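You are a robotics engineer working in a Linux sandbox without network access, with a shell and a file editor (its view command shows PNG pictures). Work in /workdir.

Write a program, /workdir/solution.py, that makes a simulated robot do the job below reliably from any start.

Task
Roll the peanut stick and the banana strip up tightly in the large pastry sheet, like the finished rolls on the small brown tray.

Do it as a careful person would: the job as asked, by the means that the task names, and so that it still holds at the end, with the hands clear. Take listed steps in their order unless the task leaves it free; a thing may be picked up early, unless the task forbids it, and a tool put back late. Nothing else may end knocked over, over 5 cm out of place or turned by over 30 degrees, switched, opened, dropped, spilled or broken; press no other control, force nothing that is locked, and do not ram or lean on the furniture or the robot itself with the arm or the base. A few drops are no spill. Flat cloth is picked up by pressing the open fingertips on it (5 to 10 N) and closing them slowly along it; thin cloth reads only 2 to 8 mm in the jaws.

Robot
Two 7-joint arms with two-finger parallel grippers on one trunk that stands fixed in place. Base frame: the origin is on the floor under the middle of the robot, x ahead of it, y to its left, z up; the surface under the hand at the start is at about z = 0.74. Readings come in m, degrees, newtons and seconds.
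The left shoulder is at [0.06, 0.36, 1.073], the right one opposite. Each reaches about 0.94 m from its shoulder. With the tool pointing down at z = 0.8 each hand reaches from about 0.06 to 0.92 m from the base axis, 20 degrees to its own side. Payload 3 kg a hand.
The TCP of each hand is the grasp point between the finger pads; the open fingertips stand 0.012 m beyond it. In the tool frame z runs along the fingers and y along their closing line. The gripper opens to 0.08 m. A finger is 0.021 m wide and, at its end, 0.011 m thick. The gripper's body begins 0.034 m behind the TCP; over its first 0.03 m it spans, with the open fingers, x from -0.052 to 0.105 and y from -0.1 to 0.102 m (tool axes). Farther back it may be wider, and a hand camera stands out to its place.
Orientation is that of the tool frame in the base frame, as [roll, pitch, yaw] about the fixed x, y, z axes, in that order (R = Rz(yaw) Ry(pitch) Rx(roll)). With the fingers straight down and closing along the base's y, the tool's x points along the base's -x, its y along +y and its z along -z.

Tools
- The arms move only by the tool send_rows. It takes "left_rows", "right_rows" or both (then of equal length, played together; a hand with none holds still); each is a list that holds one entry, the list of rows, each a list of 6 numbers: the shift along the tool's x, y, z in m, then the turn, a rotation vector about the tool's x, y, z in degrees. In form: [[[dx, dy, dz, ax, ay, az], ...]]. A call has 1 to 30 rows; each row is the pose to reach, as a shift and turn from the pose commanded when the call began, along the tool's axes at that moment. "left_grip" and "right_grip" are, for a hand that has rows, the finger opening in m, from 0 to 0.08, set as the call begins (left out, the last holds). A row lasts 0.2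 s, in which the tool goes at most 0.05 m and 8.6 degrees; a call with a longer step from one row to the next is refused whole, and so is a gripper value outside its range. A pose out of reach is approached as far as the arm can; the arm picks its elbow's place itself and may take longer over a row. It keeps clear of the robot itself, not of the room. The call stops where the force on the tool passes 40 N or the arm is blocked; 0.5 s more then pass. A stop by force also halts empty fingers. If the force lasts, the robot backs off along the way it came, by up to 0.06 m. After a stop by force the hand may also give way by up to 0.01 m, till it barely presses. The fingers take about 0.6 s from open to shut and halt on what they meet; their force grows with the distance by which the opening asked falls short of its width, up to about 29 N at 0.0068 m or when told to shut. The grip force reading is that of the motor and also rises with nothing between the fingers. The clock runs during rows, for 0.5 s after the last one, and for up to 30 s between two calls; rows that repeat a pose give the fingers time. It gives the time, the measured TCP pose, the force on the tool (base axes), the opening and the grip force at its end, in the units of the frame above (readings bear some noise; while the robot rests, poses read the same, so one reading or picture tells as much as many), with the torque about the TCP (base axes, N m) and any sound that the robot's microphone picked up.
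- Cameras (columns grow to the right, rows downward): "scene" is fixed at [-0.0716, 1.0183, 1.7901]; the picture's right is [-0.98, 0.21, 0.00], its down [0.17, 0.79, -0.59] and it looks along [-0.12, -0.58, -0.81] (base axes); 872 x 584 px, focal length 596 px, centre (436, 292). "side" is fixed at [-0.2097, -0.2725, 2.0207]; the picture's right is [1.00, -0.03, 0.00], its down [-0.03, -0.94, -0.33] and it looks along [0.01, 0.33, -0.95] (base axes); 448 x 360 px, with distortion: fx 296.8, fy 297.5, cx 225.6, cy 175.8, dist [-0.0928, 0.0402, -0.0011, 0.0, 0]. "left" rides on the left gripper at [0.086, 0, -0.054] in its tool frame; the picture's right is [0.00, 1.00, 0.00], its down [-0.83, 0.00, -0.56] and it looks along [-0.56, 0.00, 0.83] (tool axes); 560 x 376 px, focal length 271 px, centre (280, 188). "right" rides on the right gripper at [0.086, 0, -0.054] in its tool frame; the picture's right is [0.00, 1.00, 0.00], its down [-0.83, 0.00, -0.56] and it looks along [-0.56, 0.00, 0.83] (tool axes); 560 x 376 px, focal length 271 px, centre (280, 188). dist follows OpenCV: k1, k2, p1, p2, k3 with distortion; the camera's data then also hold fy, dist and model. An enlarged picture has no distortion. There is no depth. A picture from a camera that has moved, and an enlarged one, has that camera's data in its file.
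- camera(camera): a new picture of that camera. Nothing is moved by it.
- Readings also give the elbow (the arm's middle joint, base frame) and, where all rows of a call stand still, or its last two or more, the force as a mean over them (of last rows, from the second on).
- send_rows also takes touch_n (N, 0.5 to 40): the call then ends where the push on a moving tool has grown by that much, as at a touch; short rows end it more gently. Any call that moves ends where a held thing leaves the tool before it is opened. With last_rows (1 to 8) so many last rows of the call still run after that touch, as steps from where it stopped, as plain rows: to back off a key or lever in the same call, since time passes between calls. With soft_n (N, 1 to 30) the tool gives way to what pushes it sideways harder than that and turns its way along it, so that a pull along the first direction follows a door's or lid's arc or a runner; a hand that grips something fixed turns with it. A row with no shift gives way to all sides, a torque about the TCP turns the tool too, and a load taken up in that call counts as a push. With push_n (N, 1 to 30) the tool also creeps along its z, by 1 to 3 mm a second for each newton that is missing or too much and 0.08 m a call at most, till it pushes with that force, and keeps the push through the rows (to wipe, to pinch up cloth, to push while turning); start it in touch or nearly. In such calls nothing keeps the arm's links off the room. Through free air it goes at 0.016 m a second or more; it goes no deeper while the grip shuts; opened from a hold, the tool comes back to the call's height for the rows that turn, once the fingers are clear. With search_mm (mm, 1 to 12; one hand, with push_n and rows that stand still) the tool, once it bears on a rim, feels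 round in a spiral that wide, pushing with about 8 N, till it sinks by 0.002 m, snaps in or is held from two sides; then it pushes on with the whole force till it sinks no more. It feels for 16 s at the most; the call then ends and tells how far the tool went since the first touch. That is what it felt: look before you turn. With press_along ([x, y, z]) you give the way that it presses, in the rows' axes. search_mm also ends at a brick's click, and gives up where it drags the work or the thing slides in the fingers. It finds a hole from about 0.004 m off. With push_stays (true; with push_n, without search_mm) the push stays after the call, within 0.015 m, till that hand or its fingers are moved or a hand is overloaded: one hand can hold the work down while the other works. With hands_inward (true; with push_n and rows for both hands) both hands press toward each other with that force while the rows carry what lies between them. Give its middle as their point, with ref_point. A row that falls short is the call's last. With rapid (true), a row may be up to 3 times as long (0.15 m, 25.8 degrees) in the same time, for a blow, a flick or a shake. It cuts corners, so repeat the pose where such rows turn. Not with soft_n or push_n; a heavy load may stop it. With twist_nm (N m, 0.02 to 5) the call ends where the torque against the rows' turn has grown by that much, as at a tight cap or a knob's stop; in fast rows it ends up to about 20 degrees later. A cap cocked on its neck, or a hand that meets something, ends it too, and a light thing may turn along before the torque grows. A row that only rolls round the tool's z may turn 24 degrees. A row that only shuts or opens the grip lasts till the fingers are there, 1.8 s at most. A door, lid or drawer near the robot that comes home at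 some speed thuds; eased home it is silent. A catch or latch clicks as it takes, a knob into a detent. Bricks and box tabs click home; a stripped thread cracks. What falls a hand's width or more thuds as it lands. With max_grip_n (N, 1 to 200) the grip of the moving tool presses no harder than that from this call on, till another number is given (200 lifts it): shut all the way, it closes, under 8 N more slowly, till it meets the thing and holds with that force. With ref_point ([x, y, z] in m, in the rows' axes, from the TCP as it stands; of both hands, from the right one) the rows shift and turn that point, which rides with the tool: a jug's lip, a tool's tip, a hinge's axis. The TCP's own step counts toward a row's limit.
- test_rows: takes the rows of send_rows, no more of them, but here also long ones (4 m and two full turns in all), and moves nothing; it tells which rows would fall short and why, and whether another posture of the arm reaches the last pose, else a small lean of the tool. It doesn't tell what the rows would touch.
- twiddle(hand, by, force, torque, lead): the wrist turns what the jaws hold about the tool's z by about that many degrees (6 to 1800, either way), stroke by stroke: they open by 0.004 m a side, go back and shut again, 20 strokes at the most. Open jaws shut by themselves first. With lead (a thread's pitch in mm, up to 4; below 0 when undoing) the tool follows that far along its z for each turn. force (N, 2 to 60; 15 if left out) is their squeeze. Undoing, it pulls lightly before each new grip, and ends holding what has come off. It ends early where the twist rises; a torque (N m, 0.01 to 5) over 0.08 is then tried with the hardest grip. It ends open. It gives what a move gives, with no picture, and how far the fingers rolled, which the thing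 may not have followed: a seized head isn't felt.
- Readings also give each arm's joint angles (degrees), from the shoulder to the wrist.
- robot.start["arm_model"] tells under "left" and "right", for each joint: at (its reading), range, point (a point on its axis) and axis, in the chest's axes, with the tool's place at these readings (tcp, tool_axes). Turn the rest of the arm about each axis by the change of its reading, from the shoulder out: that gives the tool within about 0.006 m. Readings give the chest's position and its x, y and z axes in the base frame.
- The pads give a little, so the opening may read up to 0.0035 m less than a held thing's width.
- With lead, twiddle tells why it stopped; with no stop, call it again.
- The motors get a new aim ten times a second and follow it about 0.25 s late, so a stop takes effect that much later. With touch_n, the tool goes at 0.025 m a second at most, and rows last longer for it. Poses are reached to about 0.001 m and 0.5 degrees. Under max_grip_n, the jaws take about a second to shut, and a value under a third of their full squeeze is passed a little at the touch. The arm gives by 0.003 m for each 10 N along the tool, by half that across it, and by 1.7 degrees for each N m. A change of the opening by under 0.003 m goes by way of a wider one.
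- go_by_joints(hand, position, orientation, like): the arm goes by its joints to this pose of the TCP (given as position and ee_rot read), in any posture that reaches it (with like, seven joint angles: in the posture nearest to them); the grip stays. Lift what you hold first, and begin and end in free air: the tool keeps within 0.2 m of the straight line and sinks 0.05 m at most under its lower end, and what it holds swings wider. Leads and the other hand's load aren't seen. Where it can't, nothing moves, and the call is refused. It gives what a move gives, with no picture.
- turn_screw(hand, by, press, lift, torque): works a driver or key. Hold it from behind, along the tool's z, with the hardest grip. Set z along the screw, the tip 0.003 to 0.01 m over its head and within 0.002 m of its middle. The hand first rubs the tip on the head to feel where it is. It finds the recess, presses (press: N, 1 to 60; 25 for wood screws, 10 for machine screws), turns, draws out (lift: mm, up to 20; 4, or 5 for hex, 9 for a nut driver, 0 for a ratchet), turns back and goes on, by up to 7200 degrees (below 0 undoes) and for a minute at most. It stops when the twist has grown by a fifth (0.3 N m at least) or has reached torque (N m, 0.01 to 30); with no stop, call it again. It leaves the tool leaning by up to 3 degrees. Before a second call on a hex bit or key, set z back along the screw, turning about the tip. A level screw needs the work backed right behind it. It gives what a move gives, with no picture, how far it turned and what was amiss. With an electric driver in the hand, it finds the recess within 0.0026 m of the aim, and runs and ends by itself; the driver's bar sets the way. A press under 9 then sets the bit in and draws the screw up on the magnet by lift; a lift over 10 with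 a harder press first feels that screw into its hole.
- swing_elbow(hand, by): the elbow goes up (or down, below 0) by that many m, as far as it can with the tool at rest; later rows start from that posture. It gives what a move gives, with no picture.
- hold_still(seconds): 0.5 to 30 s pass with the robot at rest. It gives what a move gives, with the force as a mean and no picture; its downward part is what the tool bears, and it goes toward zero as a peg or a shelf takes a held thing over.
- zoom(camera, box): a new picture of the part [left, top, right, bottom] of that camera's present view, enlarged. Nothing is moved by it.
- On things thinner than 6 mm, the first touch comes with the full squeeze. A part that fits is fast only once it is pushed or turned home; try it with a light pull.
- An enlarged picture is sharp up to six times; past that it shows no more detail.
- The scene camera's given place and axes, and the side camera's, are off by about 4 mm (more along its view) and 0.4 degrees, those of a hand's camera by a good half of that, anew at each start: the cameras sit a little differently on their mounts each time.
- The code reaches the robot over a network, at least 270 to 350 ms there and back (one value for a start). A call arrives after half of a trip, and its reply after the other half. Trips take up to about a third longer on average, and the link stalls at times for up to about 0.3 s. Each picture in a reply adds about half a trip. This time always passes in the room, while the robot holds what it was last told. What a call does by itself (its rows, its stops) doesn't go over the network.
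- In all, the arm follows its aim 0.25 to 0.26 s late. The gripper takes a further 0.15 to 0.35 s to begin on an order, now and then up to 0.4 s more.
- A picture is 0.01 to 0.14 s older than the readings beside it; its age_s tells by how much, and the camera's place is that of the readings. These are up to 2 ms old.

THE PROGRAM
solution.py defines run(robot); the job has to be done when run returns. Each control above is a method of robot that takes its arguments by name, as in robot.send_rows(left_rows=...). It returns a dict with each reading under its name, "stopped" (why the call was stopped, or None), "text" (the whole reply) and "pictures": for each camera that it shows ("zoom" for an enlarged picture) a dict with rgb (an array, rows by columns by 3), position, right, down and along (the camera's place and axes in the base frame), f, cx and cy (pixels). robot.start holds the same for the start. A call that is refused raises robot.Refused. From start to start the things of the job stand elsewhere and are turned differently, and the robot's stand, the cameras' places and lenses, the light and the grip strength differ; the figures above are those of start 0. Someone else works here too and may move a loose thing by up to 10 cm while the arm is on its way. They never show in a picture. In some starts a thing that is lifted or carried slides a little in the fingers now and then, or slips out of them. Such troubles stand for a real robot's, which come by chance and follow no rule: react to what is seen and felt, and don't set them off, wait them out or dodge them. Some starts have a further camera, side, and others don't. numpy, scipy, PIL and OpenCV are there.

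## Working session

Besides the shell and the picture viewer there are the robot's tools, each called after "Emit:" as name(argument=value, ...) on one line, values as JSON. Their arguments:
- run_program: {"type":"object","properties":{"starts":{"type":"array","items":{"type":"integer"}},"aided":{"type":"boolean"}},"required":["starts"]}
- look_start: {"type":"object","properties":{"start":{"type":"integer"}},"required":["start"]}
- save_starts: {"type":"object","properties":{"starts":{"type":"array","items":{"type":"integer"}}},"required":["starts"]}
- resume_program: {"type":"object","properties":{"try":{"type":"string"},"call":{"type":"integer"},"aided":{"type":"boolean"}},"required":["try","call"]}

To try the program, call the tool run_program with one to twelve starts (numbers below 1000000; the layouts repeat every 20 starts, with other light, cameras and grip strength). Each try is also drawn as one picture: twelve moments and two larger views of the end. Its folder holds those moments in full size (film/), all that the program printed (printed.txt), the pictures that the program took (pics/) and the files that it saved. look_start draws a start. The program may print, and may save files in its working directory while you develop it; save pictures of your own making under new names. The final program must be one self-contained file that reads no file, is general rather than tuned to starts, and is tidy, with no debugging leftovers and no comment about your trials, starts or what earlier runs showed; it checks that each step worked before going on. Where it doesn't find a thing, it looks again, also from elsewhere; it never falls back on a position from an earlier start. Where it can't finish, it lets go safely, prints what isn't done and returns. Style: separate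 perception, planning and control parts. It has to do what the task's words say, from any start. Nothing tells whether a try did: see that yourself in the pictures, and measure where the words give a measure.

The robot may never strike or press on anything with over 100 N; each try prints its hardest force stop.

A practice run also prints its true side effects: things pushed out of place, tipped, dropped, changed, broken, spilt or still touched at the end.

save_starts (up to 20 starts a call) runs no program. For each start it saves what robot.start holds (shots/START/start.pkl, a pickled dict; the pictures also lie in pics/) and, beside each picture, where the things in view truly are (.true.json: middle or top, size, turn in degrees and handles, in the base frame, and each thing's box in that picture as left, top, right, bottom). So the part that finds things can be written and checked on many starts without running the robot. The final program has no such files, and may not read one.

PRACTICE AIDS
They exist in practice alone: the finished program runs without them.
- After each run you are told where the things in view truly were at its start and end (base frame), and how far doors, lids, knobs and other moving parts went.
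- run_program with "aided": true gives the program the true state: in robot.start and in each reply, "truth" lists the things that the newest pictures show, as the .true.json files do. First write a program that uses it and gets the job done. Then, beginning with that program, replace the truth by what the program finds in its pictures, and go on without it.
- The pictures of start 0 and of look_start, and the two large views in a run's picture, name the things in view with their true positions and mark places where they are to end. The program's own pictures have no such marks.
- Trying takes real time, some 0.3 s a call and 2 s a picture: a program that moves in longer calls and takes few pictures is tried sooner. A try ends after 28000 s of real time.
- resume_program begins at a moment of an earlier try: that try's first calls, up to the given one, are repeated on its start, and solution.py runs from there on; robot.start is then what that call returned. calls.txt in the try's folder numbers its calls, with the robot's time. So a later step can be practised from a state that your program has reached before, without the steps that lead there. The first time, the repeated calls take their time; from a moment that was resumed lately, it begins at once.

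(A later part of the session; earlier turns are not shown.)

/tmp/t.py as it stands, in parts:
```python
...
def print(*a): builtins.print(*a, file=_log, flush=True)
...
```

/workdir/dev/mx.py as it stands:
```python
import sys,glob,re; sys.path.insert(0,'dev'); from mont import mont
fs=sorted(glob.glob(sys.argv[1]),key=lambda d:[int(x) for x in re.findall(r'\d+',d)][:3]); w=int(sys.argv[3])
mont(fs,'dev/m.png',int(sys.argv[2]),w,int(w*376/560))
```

```bash
cd /workdir; sed -n '/squeeze/,$p' runs/040_start692/log.txt | cut -c1-200 | grep -v "find "; echo; grep -E "END|GIVE" runs/040_*/log.txt; python3 dev/mx.py 'runs/040_*/x*.png' 8 220
```

```text
[144] squeeze 29.0 -8.0 68.0 0.0 -> 30.8 w 0.0717 0.0678 gap 0.388
[146] survey -20.0 -> . Board([344.9   7.6] -1.52) sheet u[120. 119. -50. -50.] v-8 p[22. -8.  9.] b[38. -8.  9.]
[146] edge -1 -> Edge(v -7.5 u [-51.0, -49.5]) 
[146] bundle_foot -1 . Edge(v -7.5 u [-51.0, -49.5]) -> 15.1 
[161] pinch_edge Edge(v -7.5 u [-51.0, -49.5]) -> True w 0.0017 0.0016 gap 0.344
[162]    MOVE FAILED stopped in row 1 (right hand): the force on the tool passed its limit at 40 N (the readings are from after the stop); the commanded pose is now the measured one [('left', array([-
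[167] carry_over -1 Edge(v -7.5 u [-51.0, -49.5]) 15.1 -> False w 0.0398 0.0396 gap 0.327
[168] survey -20.0 -> . Board([345.    7.9] -1.51) sheet u[109. 104. -34. -36.] v-5 p[10. -7.  9.] b[26. -5.  9.]
[168] edge -1 -> Edge(v -6.0 u [-34.5, -34.0]) 
[168] bundle_foot -1 . Edge(v -6.0 u [-34.5, -34.0]) -> 2.3 
[183] pinch_edge Edge(v -6.0 u [-34.5, -34.0]) -> True w 0.0019 0.0022 gap 0.337
[193] carry_over -1 Edge(v -6.0 u [-34.5, -34.0]) 2.3 -> True w 0.008 0.0081 gap 0.289
[195] survey 18.3 -> . Board([345.1   8. ] -1.54) sheet u[106. 102.  -3.   1.] v-7 p[11. -8.  9.] b[30. -4.  9.]
[195] wind -1 -> None 
[198] survey 19.2 -> . Board([345.1   8. ] -1.51) sheet u[106. 102.  -3.   1.] v-7 p[11. -8.  9.] b[30. -4.  9.]
[209] survey 0.0 -> . Board([344.9   8. ] -1.51) sheet u[107. 102.  -3.   2.] v-7 p[11. -8.  9.] b[30. -4.  9.]
[209] edge 1 -> Edge(v -4.5 u [97.0, 99.5]) 
[223] squeeze 17.5 -4.5 44.0 36.0 -> 36.9 w 0.0721 0.0435 gap 0.209
[223] firm_bundle -> None 
[226] survey 19.3 -> . Board([345.    7.5] -1.50) sheet u[106. 102.  -3.   1.] v-6 p[11. -7.  9.] b[27. -4.  9.]
[235] survey 60.0 -> . Board([345.2   8.1] -1.56) sheet u[106. 102.  -3.   1.] v-7 p[11. -8.  9.] b[27. -4.  9.]
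[235] edge 1 -> Edge(v -4.5 u [102.5, 106.0]) 
[239]    MOVE FAILED stopped in row 2 (left hand): the arm was blocked (arm near the other arm); the commanded pose is now the measured one [('left', array([28.2, 47. , 68.4])), ('right', array([ 21.6
[242] survey 60.0 -> . Board([345.3   7.5] -1.48) sheet u[106. 102.  -3.   1.] v-6 p[11. -7.  9.] b[27. -4.  9.]
[242] edge 1 -> Edge(v -4.5 u [102.5, 106.0]) 
[246]    MOVE FAILED None [('left', array([21.9, 42.3, 57.3])), ('right', array([ 18.9, -30.9,  53.9]))] {}
[246]    GAP 0.135
[249] survey 60.0 -> . Board([345.3   7.7] -1.49) sheet u[106. 102.  -3.   1.] v-7 p[11. -7.  9.] b[27. -4.  9.]
[249] edge 1 -> Edge(v -4.5 u [102.5, 106.0]) 
[252]    MOVE FAILED None [('left', array([18.1, 30.2, 43.6])), ('right', array([ 18. , -31.3,  51.1]))] {}
[252]    GAP 0.133
[255] survey 60.0 -> . Board([345.3   8.4] -1.55) sheet u[106. 102.  -3.   1.] v-7 p[11. -8.  9.] b[27. -5.  9.]
[255] edge 1 -> Edge(v -5.5 u [102.5, 106.0]) 
[259]    MOVE FAILED stopped in row 2 (left hand): the arm was blocked (arm near the other arm); the commanded pose is now the measured one [('left', array([26.3, 47.8, 68.5])), ('right', array([ 22.9
[262] survey 60.0 -> . Board([345.2   7.5] -1.54) sheet u[106. 102.  -3.   1.] v-6 p[11. -7.  9.] b[27. -4.  9.]
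[262] edge 1 -> Edge(v -4.5 u [102.5, 106.0]) 
[264]    MOVE FAILED stopped in row 2 (left hand): the arm was blocked (arm near the other arm); the commanded pose is now the measured one [('left', array([28.8, 50. , 69.3])), ('right', array([ 23.5
[267] survey 60.0 -> . Board([345.6   7.9] -1.51) sheet u[106. 101.  -4.   1.] v-7 p[11. -8.  9.] b[27. -4.  9.]
[267] edge 1 -> Edge(v -4.5 u [102.5, 106.0]) 
[271]    MOVE FAILED None [('left', array([21.1, 36.8, 51.3])), ('right', array([ 10.4, -22.6,  33.4]))] {}
[271]    GAP 0.13
[274] survey 60.0 -> . Board([345.    7.9] -1.56) sheet u[106. 102.  -3.   1.] v-7 p[11. -8.  9.] b[27. -4.  9.]
[274] edge 1 -> Edge(v -4.5 u [102.5, 106.0]) 
[277]    MOVE FAILED stopped in row 1 (left hand): the arm was blocked (arm near the other arm); the commanded pose is now the measured one [('left', array([28.2, 48.3, 68.5])), ('right', array([ 22.6
[280] survey 60.0 -> . Board([345.3   7.8] -1.58) sheet u[106. 102.  -3.   1.] v-7 p[11. -8.  9.] b[27. -4.  9.]
[280] edge 1 -> Edge(v -4.5 u [102.5, 106.0]) 
[283]    MOVE FAILED None [('left', array([21.8, 37.7, 53.2])), ('right', array([ 16.8, -30.7,  51.5]))] {}
[283]    GAP 0.136
[286] survey 60.0 -> . Board([345.    7.7] -1.48) sheet u[106. 102.  -3.   1.] v-7 p[11. -7.  9.] b[27. -4.  9.]
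[286] edge 1 -> Edge(v -4.5 u [102.5, 106.0]) 
[288]    MOVE FAILED stopped in row 2 (left hand): the arm was blocked (arm near the other arm); the commanded pose is now the measured one [('left', array([28.6, 48.3, 68.2])), ('right', array([ 23.2
[290] GIVEUP the sheet's edge could not be brought out over the board's rim
[295] survey 30.0 -> . Board([345.1   7.9] -1.51) sheet u[106. 102.  -3.   1.] v-7 p[11. -8.  9.] b[27. -4.  9.]
[295] END widths [ 98.5  99.   99.  100.5 100.   98.5  99.   99.5 100.3 102.  102.5] bare 0.12362362543741862 1.0658484776814778

runs/040_start681/log.txt:[324] END widths [50.5 48.5 40.3 39.8 39.  38.5 38.  38.  37.5 39.3 45.5] bare 4.205713468458105e-14 0.00853958229223887
runs/040_start692/log.txt:[290] GIVEUP the sheet's edge could not be brought out over the board's rim
runs/040_start692/log.txt:[295] END widths [ 98.5  99.   99.  100.5 100.   98.5  99.   99.5 100.3 102.  102.5] bare 0.12362362543741862 1.0658484776814778
runs/040_start693/log.txt:[300] END widths [46.3 45.  38.5 40.  40.5 40.5 38.8 37.8 38.  44.3 47.3] bare 2.4638015513773575e-15 0.004467210670312246
runs/040_start706/log.txt:[298] END widths [39.5 41.3 37.3 37.5 38.5 38.5 39.  38.  38.  39.5 38.8] bare 4.4047870819988024e-20 3.986366694637885e-06
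runs/040_start709/log.txt:[369] GIVEUP the sheet's edge could not be brought out over the board's rim
runs/040_start709/log.txt:[382] END widths [61.3 60.5 59.5 57.  55.3 54.  53.  48.5 55.3 59.3 45.8] bare 1.1363063454446687e-16 0.000993857408563296
runs/040_start710/log.txt:[310] END widths [39.  38.  37.5 37.  38.  37.5 37.8 37.5 37.8 40.8 36.5] bare 4.896863345362615e-18 0.0001043972869714101
```

View /workdir/dev/m.png

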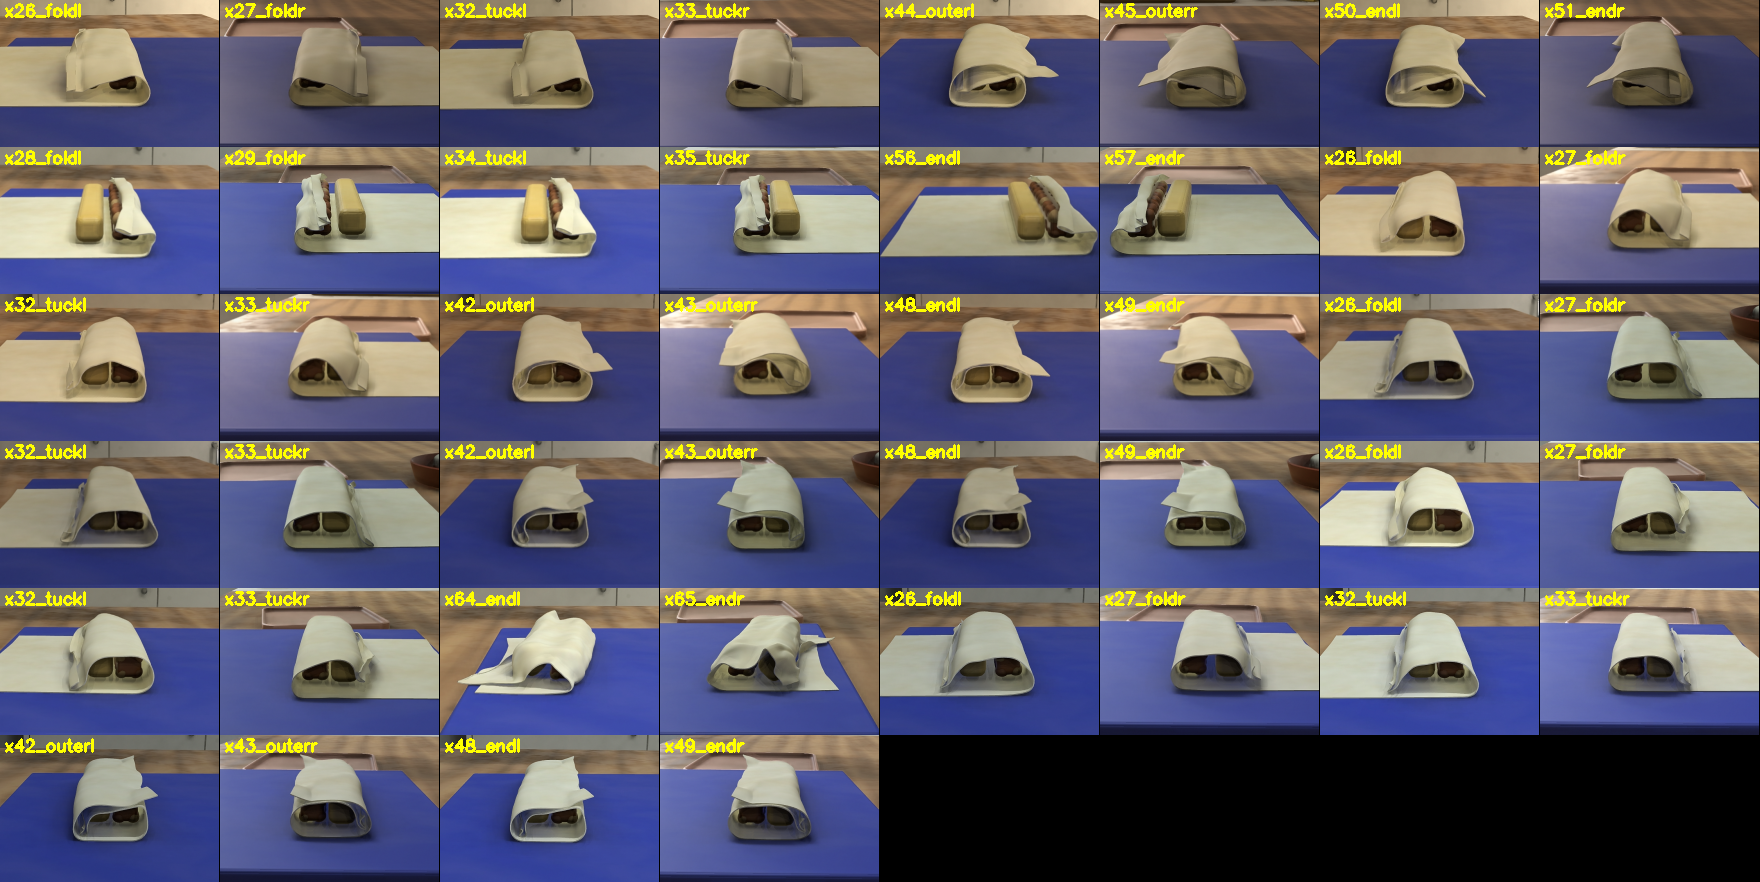

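```bash
cd /workdir; sed -n 326,345p dev/main.py; awk -F'[][]' '$2>=146 && $2<=170' runs/040_start692/calls.log | cut -c1-420; echo; awk -F'[][]' '$2>=250 && $2<=274' runs/040_start709/calls.log | cut -c1-420
```

```text
            self.wood = {hand: wood_chroma([picture for who, picture in shots if who == hand]) for hand in HANDS}
        return board


# ---------------------------------------------------------------------------------------------------- planning

HAND_SPAN = 0.068               # from the middle of the sheet to each hand that takes its edge
SLIDE_SPAN = 0.06               # and to each hand that slides it
PRESS_INSET = 0.02              # from the edge to the fingertips that slide the sheet
STROKE = 0.046                  # the longest slide that is made without looking
OVERHANG = 0.010                # of the edge that is to be taken, and the least and most that will do
OVERHANG_RANGE = (0.0065, 0.0135)
BITE = 0.011                    # of the edge in the jaws
INNER_FLAP = 0.064              # from the far edge to the fillings
LAY_GAP = 0.017                 # from the middle of the pair to each filling, as they are laid down
SCOOP_TILT = {FAR: 15.0, NEAR: 20.0}
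PINCH_OPENING, PINCH_INSET = 0.035, 0.025       # of the jaws, and from the edge to their inner pad
BUNDLE_HEIGHT = {NEAR: 0.0175, FAR: 0.0195}
TAUT = {NEAR: 0.003, FAR: 0.006}    # how far the flap is drawn beyond its length

[146.0] windN send_rows {'max_grip_n': 200, 'left_rows': 4, 'left_grip': 0.08} | l [-20.  104.3 109.7] F[0.3, 0.3, -0.3] w 0.0801 g 0.1 E[ 28  58 115] q[-60  77  92 155 -83  79   3] | r [ -17.3 -106.8  108.7] F[1.4, -0.9, 0.0] w 0.08 g 0.0 E[ 18 -42 137] q[-65  22 101 159 -41  33 -15] 
[154.8] windN send_rows {'max_grip_n': 200, 'left_rows': 3, 'left_grip': 0.035} | l [-43.8  60.5  29.9] F[0.1, 0.5, 0.8] w 0.0348 g 0.0 E[ 33  53 112] q[-46  78  78 151 -95  74  12] | r [-43.1 -74.4  30.5] F[-0.2, 1.0, 0.4] w 0.0343 g 0.0 E[ 23 -33 135] q[-12  21  51 154 -54  20   1] 
[156.2] windN send_rows {'left_rows': 3} | l [-42.6  60.9   3.8] F[-0.5, -1.0, -0.4] w 0.0348 g 0.1 E[ 34  52 111] q[-45  79  73 150 -99  72  13] | r [-42.7 -74.1   4.6] F[-0.4, 0.1, -0.1] w 0.0343 g 0.1 E[ 26 -32 133] q[ -5  26  42 152 -64  19   8] 
[158.3] windN send_rows {'push_n': 8, 'left_rows': 6} | l [-42.4  60.8   1.1] F[-0.4, 2.0, 7.2] w 0.0347 g 0.0 E[ 34  52 111] q[ -44   79   72  150 -100   71   13] | r [-42.6 -75.1   1.4] F[0.6, 0.1, 0.8] w 0.0343 g 0.1 E[ 26 -32 133] q[ -4  26  41 151 -65  18  10] 
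[160.7] windN send_rows {'push_n': 8, 'max_grip_n': 200, 'left_rows': 5, 'left_grip': 0.0} | l [-41.5  60.9   1.1] F[2.7, 0.6, 2.7] w 0.0017 g 39.7 E[ 34  52 111] q[-44  79  73 149 -99  71  13] | r [-43.1 -74.9   0.9] F[0.2, -2.9, 14.4] w 0.0016 g 40.3 E[ 26 -32 133] q[ -4  26  41 151 -65  19  10] 
[161.7] windN send_rows {'left_rows': 10} | l [-41.9  61.    1.4] F[-0.1, -0.1, 0.7] w 0.0017 g 40.0 E[ 34  52 111] q[-44  79  73 149 -99  71  13] | r [-43.2 -75.3   1.6] F[0.8, -0.6, -0.6] w 0.0016 g 40.3 E[ 26 -32 133] q[ -4  26  41 151 -65  19  10] stopped in row 1 (right hand): the force on the tool passed its limit 
[162.7] windN send_rows {'left_rows': 1} | l [-41.6  60.9   1.2] F[1.3, 0.1, 0.7] w 0.0017 g 39.8 E[ 34  52 111] q[-44  79  73 149 -99  71  13] | r [-43.1 -75.4   1.2] F[0.9, 0.0, 2.7] w 0.0016 g 40.3 E[ 26 -32 133] q[ -4  26  41 151 -65  19   9] 
[164.7] windN send_rows {'max_grip_n': 12, 'left_rows': 3, 'left_grip': 0.04} | l [-40.8  61.1   1.1] F[0.3, 0.7, 0.3] w 0.0398 g 0.0 E[ 34  52 111] q[-44  79  73 149 -99  71  13] | r [-42.8 -75.5   1.2] F[0.5, -0.9, 2.7] w 0.0396 g 0.0 E[ 26 -32 133] q[ -4  26  41 151 -65  19  10] 
[166.8] windN send_rows {'left_rows': 6} | l [-40.8  60.8  40.7] F[-0.3, 0.9, -0.2] w 0.0398 g 0.0 E[ 33  53 113] q[-47  77  79 151 -93  74  12] | r [-42.5 -75.2  39.1] F[-0.4, 1.4, 0.3] w 0.0396 g 0.1 E[ 22 -33 135] q[-15  19  54 155 -50  20  -2] 
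[168.5] windN send_rows {'max_grip_n': 200, 'left_rows': 2, 'left_grip': 0.08} | l [-18.4 105.2 110.3] F[0.1, 0.6, 0.6] w 0.0798 g 0.1 E[ 28  58 115] q[-60  76  92 155 -82  78   3] | r [ -21.4 -105.1  109.8] F[0.0, 0.3, 0.6] w 0.0796 g 0.0 E[ 17 -41 138] q[-68  20 105 160 -38  31 -17] 

[250.1] slideout1 send_rows {'left_rows': 3} | l [63.5 58.2 34. ] F[0.2, 0.6, 0.7] w 0.054 g 0.0 E[ 27  34 132] q[-10  30  44 137 -42  30 -22] | r [ 57.7 -61.1  35.1] F[0.1, -0.2, 0.2] w 0.0536 g 0.1 E[ 33 -49 119] q[-40  63  73 136 -79  59  -1] 
[251.8] slideout1 send_rows {'max_grip_n': 200, 'left_rows': 2, 'left_grip': 0.08} | l [ 57.9 105.1 108.9] F[0.4, 1.1, 0.1] w 0.0799 g 0.0 E[ 18  35 138] q[-36  12  69 147 -22  31 -40] | r [  58.9 -104.5  109.1] F[0.7, -0.2, 0.0] w 0.0799 g 0.0 E[ 28 -54 124] q[-55  58  86 143 -72  63  -6] 
[254.8] wind1 send_rows {'max_grip_n': 200, 'left_rows': 2, 'left_grip': 0.0444} | l [99.6 67.4 45.9] F[0.9, 0.6, 0.6] w 0.0448 g 0.0 E[ 30  37 129] q[-18  38  50 125 -29  47 -38] | r [ 98.9 -68.2  47.3] F[0.3, -1.0, 0.7] w 0.0442 g 0.1 E[ 34 -49 117] q[-39  67  74 124 -63  68 -16] 
[255.8] wind1 send_rows {'left_rows': 1} | l [100.9  65.6  35.7] F[0.0, -0.2, 0.2] w 0.0448 g 0.1 E[ 31  37 128] q[-16  39  49 125 -30  46 -38] | r [ 98.5 -69.3  35.4] F[-0.4, -1.1, -0.2] w 0.0442 g 0.0 E[ 34 -49 116] q[-39  69  72 124 -65  68 -16] 
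[257.5] wind1 send_rows {'left_rows': 4} | l [104.1  65.8   4.5] F[5.3, 2.4, 19.5] w 0.0452 g 0.1 E[ 32  37 127] q[-14  43  45 123 -33  44 -37] | r [101.  -68.2  -4.1] F[0.3, 0.7, 1.6] w 0.0439 g 0.1 E[ 35 -48 115] q[-36  71  67 122 -68  64 -16] 
[260.5] wind1 send_rows {'left_rows': 11} | l [86.9 68.1  2.1] F[0.5, 0.2, 0.0] w 0.0443 g 1.0 E[ 32  36 127] q[-13  42  45 126 -34  42 -35] | r [ 91.3 -70.   10.2] F[0.1, 0.0, 0.3] w 0.0442 g 0.1 E[ 35 -48 115] q[-38  70  69 124 -67  65 -15] 
[262.0] wind1 send_rows {'max_grip_n': 200, 'left_rows': 1, 'left_grip': 0.0355} | l [90.4 67.1  8.3] F[-0.9, -0.6, -0.6] w 0.0352 g 0.1 E[ 32  36 127] q[-14  41  46 126 -33  43 -36] | r [ 91.4 -69.    7.6] F[-0.1, -1.2, -0.7] w 0.036 g 0.1 E[ 35 -49 115] q[-38  70  69 124 -68  65 -15] 
[263.5] wind1 send_rows {'max_grip_n': 200, 'left_rows': 1, 'left_grip': 0.0267} | l [92.2 66.6  6.3] F[-0.3, 0.4, -0.4] w 0.0258 g 0.1 E[ 32  36 127] q[-14  42  45 125 -33  43 -36] | r [ 92.5 -69.1   6.5] F[-0.5, 0.2, 0.1] w 0.027 g 0.1 E[ 35 -48 115] q[-37  70  69 124 -68  65 -15] 
[265.0] wind1 send_rows {'max_grip_n': 200, 'left_rows': 1, 'left_grip': 0.0178} | l [95.2 67.2  5.2] F[-0.1, -0.7, 0.0] w 0.0182 g 0.1 E[ 32  36 127] q[-13  42  45 125 -33  43 -36] | r [ 95.6 -68.7   4.8] F[-0.5, 0.0, 0.1] w 0.0178 g 0.1 E[ 35 -49 115] q[-37  70  69 123 -68  65 -15] 
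[266.5] wind1 send_rows {'max_grip_n': 200, 'left_rows': 1, 'left_grip': 0.0089} | l [99.8 67.1  3.8] F[-0.7, -0.1, -0.3] w 0.0086 g 0.1 E[ 33  36 127] q[-13  42  45 124 -33  43 -36] | r [ 99.  -69.5   4.9] F[0.0, 0.1, 0.0] w 0.0077 g 0.1 E[ 35 -48 115] q[-37  70  69 123 -68  65 -16] 
[268.1] wind1 send_rows {'max_grip_n': 200, 'left_rows': 4, 'left_grip': 0.0} | l [104.8  67.9   3.8] F[0.3, -0.4, -0.5] w 0.0 g 21.4 E[ 32  36 126] q[-13  43  45 123 -33  44 -37] | r [104.6 -69.5   2.6] F[-0.6, -1.1, 0.5] w 0.0003 g 24.3 E[ 35 -48 115] q[-37  70  68 122 -67  65 -16] 
[270.1] wind1 send_rows {'max_grip_n': 12, 'left_rows': 3, 'left_grip': 0.04} | l [104.7  67.9   3.8] F[0.1, 1.1, -0.6] w 0.0398 g 0.0 E[ 32  36 126] q[-13  43  45 123 -33  44 -37] | r [104.6 -69.6   2.6] F[-1.0, -1.1, -0.8] w 0.04 g 0.0 E[ 35 -48 115] q[-37  70  68 122 -67  65 -16] 
[272.1] wind1 send_rows {'left_rows': 6} | l [105.1  68.2  44. ] F[-0.7, -0.5, 0.7] w 0.0398 g 0.0 E[ 31  36 129] q[-16  38  49 124 -29  47 -39] | r [104.5 -69.2  41.6] F[-0.3, 0.0, 0.6] w 0.04 g 0.0 E[ 35 -49 117] q[-39  68  73 123 -64  68 -16] 
[273.6] slideout1 send_rows {'max_grip_n': 200, 'left_rows': 3, 'left_grip': 0.08} | l [ 60.2 106.9 108. ] F[1.0, 0.1, 0.7] w 0.0801 g 0.1 E[ 18  36 138] q[-37  12  69 147 -22  30 -40] | r [  61.6 -102.4  110.4] F[0.9, 1.3, -0.1] w 0.0802 g 0.1 E[ 28 -53 124] q[-55  58  86 143 -72  63  -6] 
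```

```bash
cd /workdir; diff dev/old/main2.py dev/main.py; cp dev/main.py dev/old/main3.py; cat runs/040_start706/calls.log | awk -F'[][]' '$2>=143 && $2<=171' | cut -c1-330
```

```text
342,343c342,344
< BUNDLE_HEIGHT = {FAR: 0.0175, NEAR: 0.0195}
< TAUT = {FAR: 0.003, NEAR: 0.006}    # how far the flap is drawn beyond its length
---
> PINCH_OPENING, PINCH_INSET = 0.035, 0.025       # of the jaws, and from the edge to their inner pad
> BUNDLE_HEIGHT = {NEAR: 0.0175, FAR: 0.0195}
> TAUT = {NEAR: 0.003, FAR: 0.006}    # how far the flap is drawn beyond its length
432c433
<     rise = [(foot_u + side * 0.85 * flap * np.cos(angle), 0.85 * flap * np.sin(angle), side * tilt)
---
>     rise = [(foot_u + side * 0.85 * flap * np.cos(angle), 0.85 * flap * np.sin(angle), tilt * (side == FAR))
550,551d550
<         self.wind(FAR)
<         self.firm_bundle()
552a552,553
>         self.firm_bundle()
>         self.wind(FAR)
623c624
<     def slide_out(self, side):
---
>     def slide_out(self, side, loaded=False):
632c633
<             if side == NEAR:
---
>             if loaded:
634c635
<                 backs = {hand: bundle.reach(FAR, edge.v + sign * 0.05) for hand, sign in HANDS.items()}
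---
>                 backs = {hand: bundle.reach(-side, edge.v + sign * 0.05) for hand, sign in HANDS.items()}
651,652c652,654
<         edge, _ = self.slide_out(FAR)
<         u = np.mean(list(edge.u.values())) - INNER_FLAP - STICK_WIDTH
---
>         _, views = self.slide_out(FAR)
>         edge = Pastry(views, self.board).edge(NEAR)
>         u = np.mean(list(edge.u.values())) + INNER_FLAP + STICK_WIDTH
655c657
<         width = self.squeeze(u, edge.v, opening=0.068)
---
>         width = self.squeeze(u, edge.v, 0.068, 0.0)
709c711
<     def squeeze(self, u, v, opening):
---
>     def squeeze(self, u, v, opening, closed):
718c720
<             arms.stay([hand], 0.0, max_grip_n=8)
---
>             arms.stay([hand], closed, hold=2, max_grip_n=8)
729c731,735
<             edge, views = self.slide_out(side)
---
>             if side == FAR:
>                 edge, views = self.slide_out(side, loaded=True)
>             else:
>                 views = self.survey(-0.02)
>                 edge = Pastry(views, self.board).edge(side)
731c737
<             if self.take_edge(side, edge) and self.carry_over(side, edge, foot):
---
>             if (self.take_edge(side, edge) if side == FAR else self.pinch_edge(edge)) and self.carry_over(side, edge, foot):
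739,745c745,767
<         if side == NEAR:
<             return Pastry(views, self.board, z=0.015).reach(FAR, edge.v, spread=0.04) - 2 * STICK_WIDTH - 0.003
<         around = self.board.to_base([0.03, edge.v, 0])
<         sticks = [find_stick(view, self.board, name, around, 0.12) for name in (PEANUT, BANANA) for view in views.values()]
<         if None in sticks:
<             raise GiveUp('the fillings are no longer on the sheet')
<         return np.mean([self.board.from_base(stick.middle)[0] for stick in sticks]) + STICK_WIDTH
---
>         if side == FAR:
>             return Pastry(views, self.board, z=0.015).reach(NEAR, edge.v, spread=0.04) + 2 * STICK_WIDTH + 0.003
>         around, middles = self.board.to_base([0.03, edge.v, 0]), []
>         for name in (PEANUT, BANANA):
>             sticks = list(filter(None, [find_stick(view, self.board, name, around, 0.12) for view in views.values()]))
>             if not sticks:
>                 raise GiveUp(f'the {name} is no longer on the sheet')
>             middles.append(np.mean([self.board.from_base(stick.middle)[0] for stick in sticks]))
>         return min(middles) - STICK_WIDTH / 2
> 
>     def pinch_edge(self, edge):
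>         """Pinch up the near edge in both hands. Returns whether both hold it; if not, they let go again."""
>         def poses(z):
>             return {hand: [self.board.tip(hand, edge.u[hand] + PINCH_INSET - PINCH_OPENING / 2, edge.v + sign * HAND_SPAN, z)]
>                     for hand, sign in HANDS.items()}
> 
>         arms = self.arms
>         if (arms.move(poses(0.03), PINCH_OPENING) and arms.move(poses(0.004), step=0.012)
>                 and arms.stay(HANDS, hold=5, push_n=8) and arms.stay(HANDS, 0.0, hold=4, push_n=8) and arms.holding_sheet()):
>             return True
>         arms.rise(HANDS, 0.002)
>         self.leave_edge()
>         return False
784,786c806,808
<         bundle = Pastry(self.survey(0.04), self.board, z=0.012)
<         v = bundle.edge(NEAR).v
<         self.squeeze(bundle.reach(FAR, v, spread=0.04) - 0.0185, v, opening=0.044)
---
>         bundle = Pastry(self.survey(0.0), self.board, z=0.012)
>         v = bundle.edge(FAR).v
>         self.squeeze(bundle.reach(NEAR, v, spread=0.04) + 0.0185, v, 0.044, 0.036)
790c812
<         roll = Pastry(self.survey(-0.03), self.board, z=0.012)
---
>         roll = Pastry(self.survey(0.04), self.board, z=0.012)
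792c814
<             self.squeeze(roll.reach(NEAR, roll.middle + along, spread=0.02) + 0.0195, roll.middle + along, opening=0.047)
---
>             self.squeeze(roll.reach(FAR, roll.middle + along, spread=0.02) - 0.0195, roll.middle + along, 0.047, 0.037)
[152.0] windN send_rows {'max_grip_n': 200, 'left_rows': 3, 'left_grip': 0.035} | l [-41.1  73.   30.8] F[-0.3, -0.4, -0.2] w 0.0348 g 0.1 E[ 38  37 113] q[-16  74  72 108 -80  68 -11] | r [-42.2 -63.5  30.8] F[-0.4, -0.1, -1.1] w 0.0355 g 0.0 E[ 25 -61 115] q[-67  72  76 142 -89  67  -8] 
[153.4] windN send_rows {'left_rows': 3} | l [-42.3  73.3   4.2] F[-0.3, -0.4, -0.6] w 0.0348 g 0.1 E[ 38  37 112] q[-15  76  70 107 -82  67 -10] | r [-41.3 -63.6   3.6] F[0.1, -0.3, -0.3] w 0.0355 g 0.0 E[ 26 -61 114] q[-65  73  72 141 -92  65  -8] 
[155.4] windN send_rows {'push_n': 8, 'left_rows': 6} | l [-42.1  73.4   1. ] F[0.6, 1.3, 7.4] w 0.0348 g 0.0 E[ 38  37 112] q[-15  76  69 107 -83  66 -10] | r [-41.2 -62.5   0.9] F[0.2, -0.8, 8.9] w 0.0354 g 0.0 E[ 26 -60 114] q[-65  73  71 141 -93  65  -7] 
[157.8] windN send_rows {'push_n': 8, 'max_grip_n': 200, 'left_rows': 5, 'left_grip': 0.0} | l [-40.1  73.3   0.9] F[2.9, 2.8, 8.3] w 0.0017 g 42.9 E[ 39  37 112] q[-15  77  69 107 -82  66 -10] | r [-39.3 -62.7   1.2] F[3.2, -1.9, 7.7] w 0.0021 g 43.3 E[ 26 -60 114] q[-65  73  71 141 -93  65  -8] 
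[160.6] windN send_rows {'left_rows': 10} | l [-2.6 72.7 42.9] F[-0.3, 0.3, 0.2] w 0.0017 g 42.6 E[ 38  36 113] q[-14  75  72 101 -78  70 -16] | r [ -2.5 -62.4  43.1] F[0.2, 0.3, 0.0] w 0.0021 g 43.0 E[ 26 -60 116] q[-65  71  77 137 -86  68 -13] 
[163.6] windN send_rows {'left_rows': 11} | l [54.3 73.1 45.1] F[-0.2, 0.0, 0.3] w 0.0017 g 42.9 E[ 38  30 110] q[ -3  81  72  74 -63  84 -33] | r [ 54.1 -64.2  45.2] F[-0.5, 1.4, -0.8] w 0.0021 g 42.8 E[ 30 -58 113] q[-57  76  77 117 -69  78 -27] 
[165.4] windN send_rows {'left_rows': 5} | l [71.5 73.1 22.6] F[0.7, 0.2, 0.0] w 0.0017 g 43.5 E[ 36  24 106] q[  9  87  71  49 -57  95 -44] | r [ 71.4 -62.5  22.9] F[0.6, 0.3, 0.2] w 0.0021 g 42.8 E[ 33 -55 111] q[-50  80  74 105 -62  85 -33] 
[166.8] windN send_rows {'max_grip_n': 200, 'left_rows': 1, 'left_grip': 0.008} | l [71.5 72.8 22.6] F[0.6, 0.6, -0.3] w 0.0075 g 0.1 E[ 36  23 107] q[  9  87  71  49 -57  95 -44] | r [ 71.5 -62.8  23. ] F[0.1, 0.2, 0.3] w 0.0074 g 0.1 E[ 33 -55 111] q[-50  80  74 105 -62  85 -33] 
[169.2] windN send_rows {'left_rows': 8} | l [90.2 73.  54.9] F[-0.7, 0.6, 0.3] w 0.0075 g 0.1 E[ 38  31 112] q[ -5  76  70  80 -72  73 -29] | r [ 91.  -64.1  53.4] F[-0.5, -0.2, 0.7] w 0.0074 g 0.1 E[ 29 -58 115] q[-58  72  76 121 -81  70 -23] 
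[170.9] windN send_rows {'max_grip_n': 200, 'left_rows': 2, 'left_grip': 0.08} | l [ 36.5 106.5 111.7] F[-0.5, 0.7, 0.2] w 0.0798 g 0.1 E[ 37  37 117] q[-17  68  75  99 -69  73 -23] | r [  36.3 -104.1  109.3] F[-1.0, 0.5, 0.3] w 0.0801 g 0.1 E[ 23 -62 118] q[-72  68  86 134 -76  72 -23] 
```

```bash
cd /workdir; python3 - <<'E'
import re,glob
for f in sorted(glob.glob('runs/03[56]_*/calls.log')+glob.glob('runs/040_*/calls.log')):
    out=[]
    for l in open(f):
        m=re.findall(r'\| (\w) \[([^\]]*)\].*?E\[([^\]]*)\]',l)
        if len(m)==2 and "'left_grip': 0.08}" in l:
            p=[list(map(float,x[1].split())) for x in m]
            if abs(p[0][2]-110)<3 and abs(p[0][1]-105)<4:
                e=[list(map(int,x[2].split())) for x in m]; out.append(f"{e[0][2]}/{e[1][2]}")
    print(f.split('/')[1],' '.join(out))
E
```

```text
035_start601 
035_start602 
035_start606 
035_start610 
035_start612 
035_start618 
035_start621 
035_start626 
035_start629 
035_start631 
035_start636 
035_start638 
036_start640 
036_start646 
036_start650 
036_start652 
036_start653 
036_start658 
040_start681 115/114 115/115 115/115 116/116 118/116 118/116 121/124 120/124 120/124 120/125 121/126 121/127 122/127 123/125
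040_start692 115/112 115/116 115/117 115/137 115/138 118/138 119/139 139/139 139/139 139/139 139/139 139/139 139/139 139/139 139/139 139/139 139/138 139/139 139/139
040_start693 113/116 115/116 116/117 118/119 119/119 122/123 122/123 121/122 122/122 123/123 123/124 123/123
040_start706 115/116 115/116 115/116 117/118 117/118 117/118 121/124 120/124 119/124 119/124 121/126 121/126 121/126 122/125
040_start709 114/112 115/115 138/123 138/123 138/123 137/122 137/123 137/123 138/123 138/124 138/124 138/125 138/124 138/125 138/125 138/125 138/126 138/126 138/126 138/126
040_start710 115/115 115/115 115/115 117/117 118/117 118/117 121/125 121/124 121/123 121/123 122/125 122/125 122/125 124/125
```

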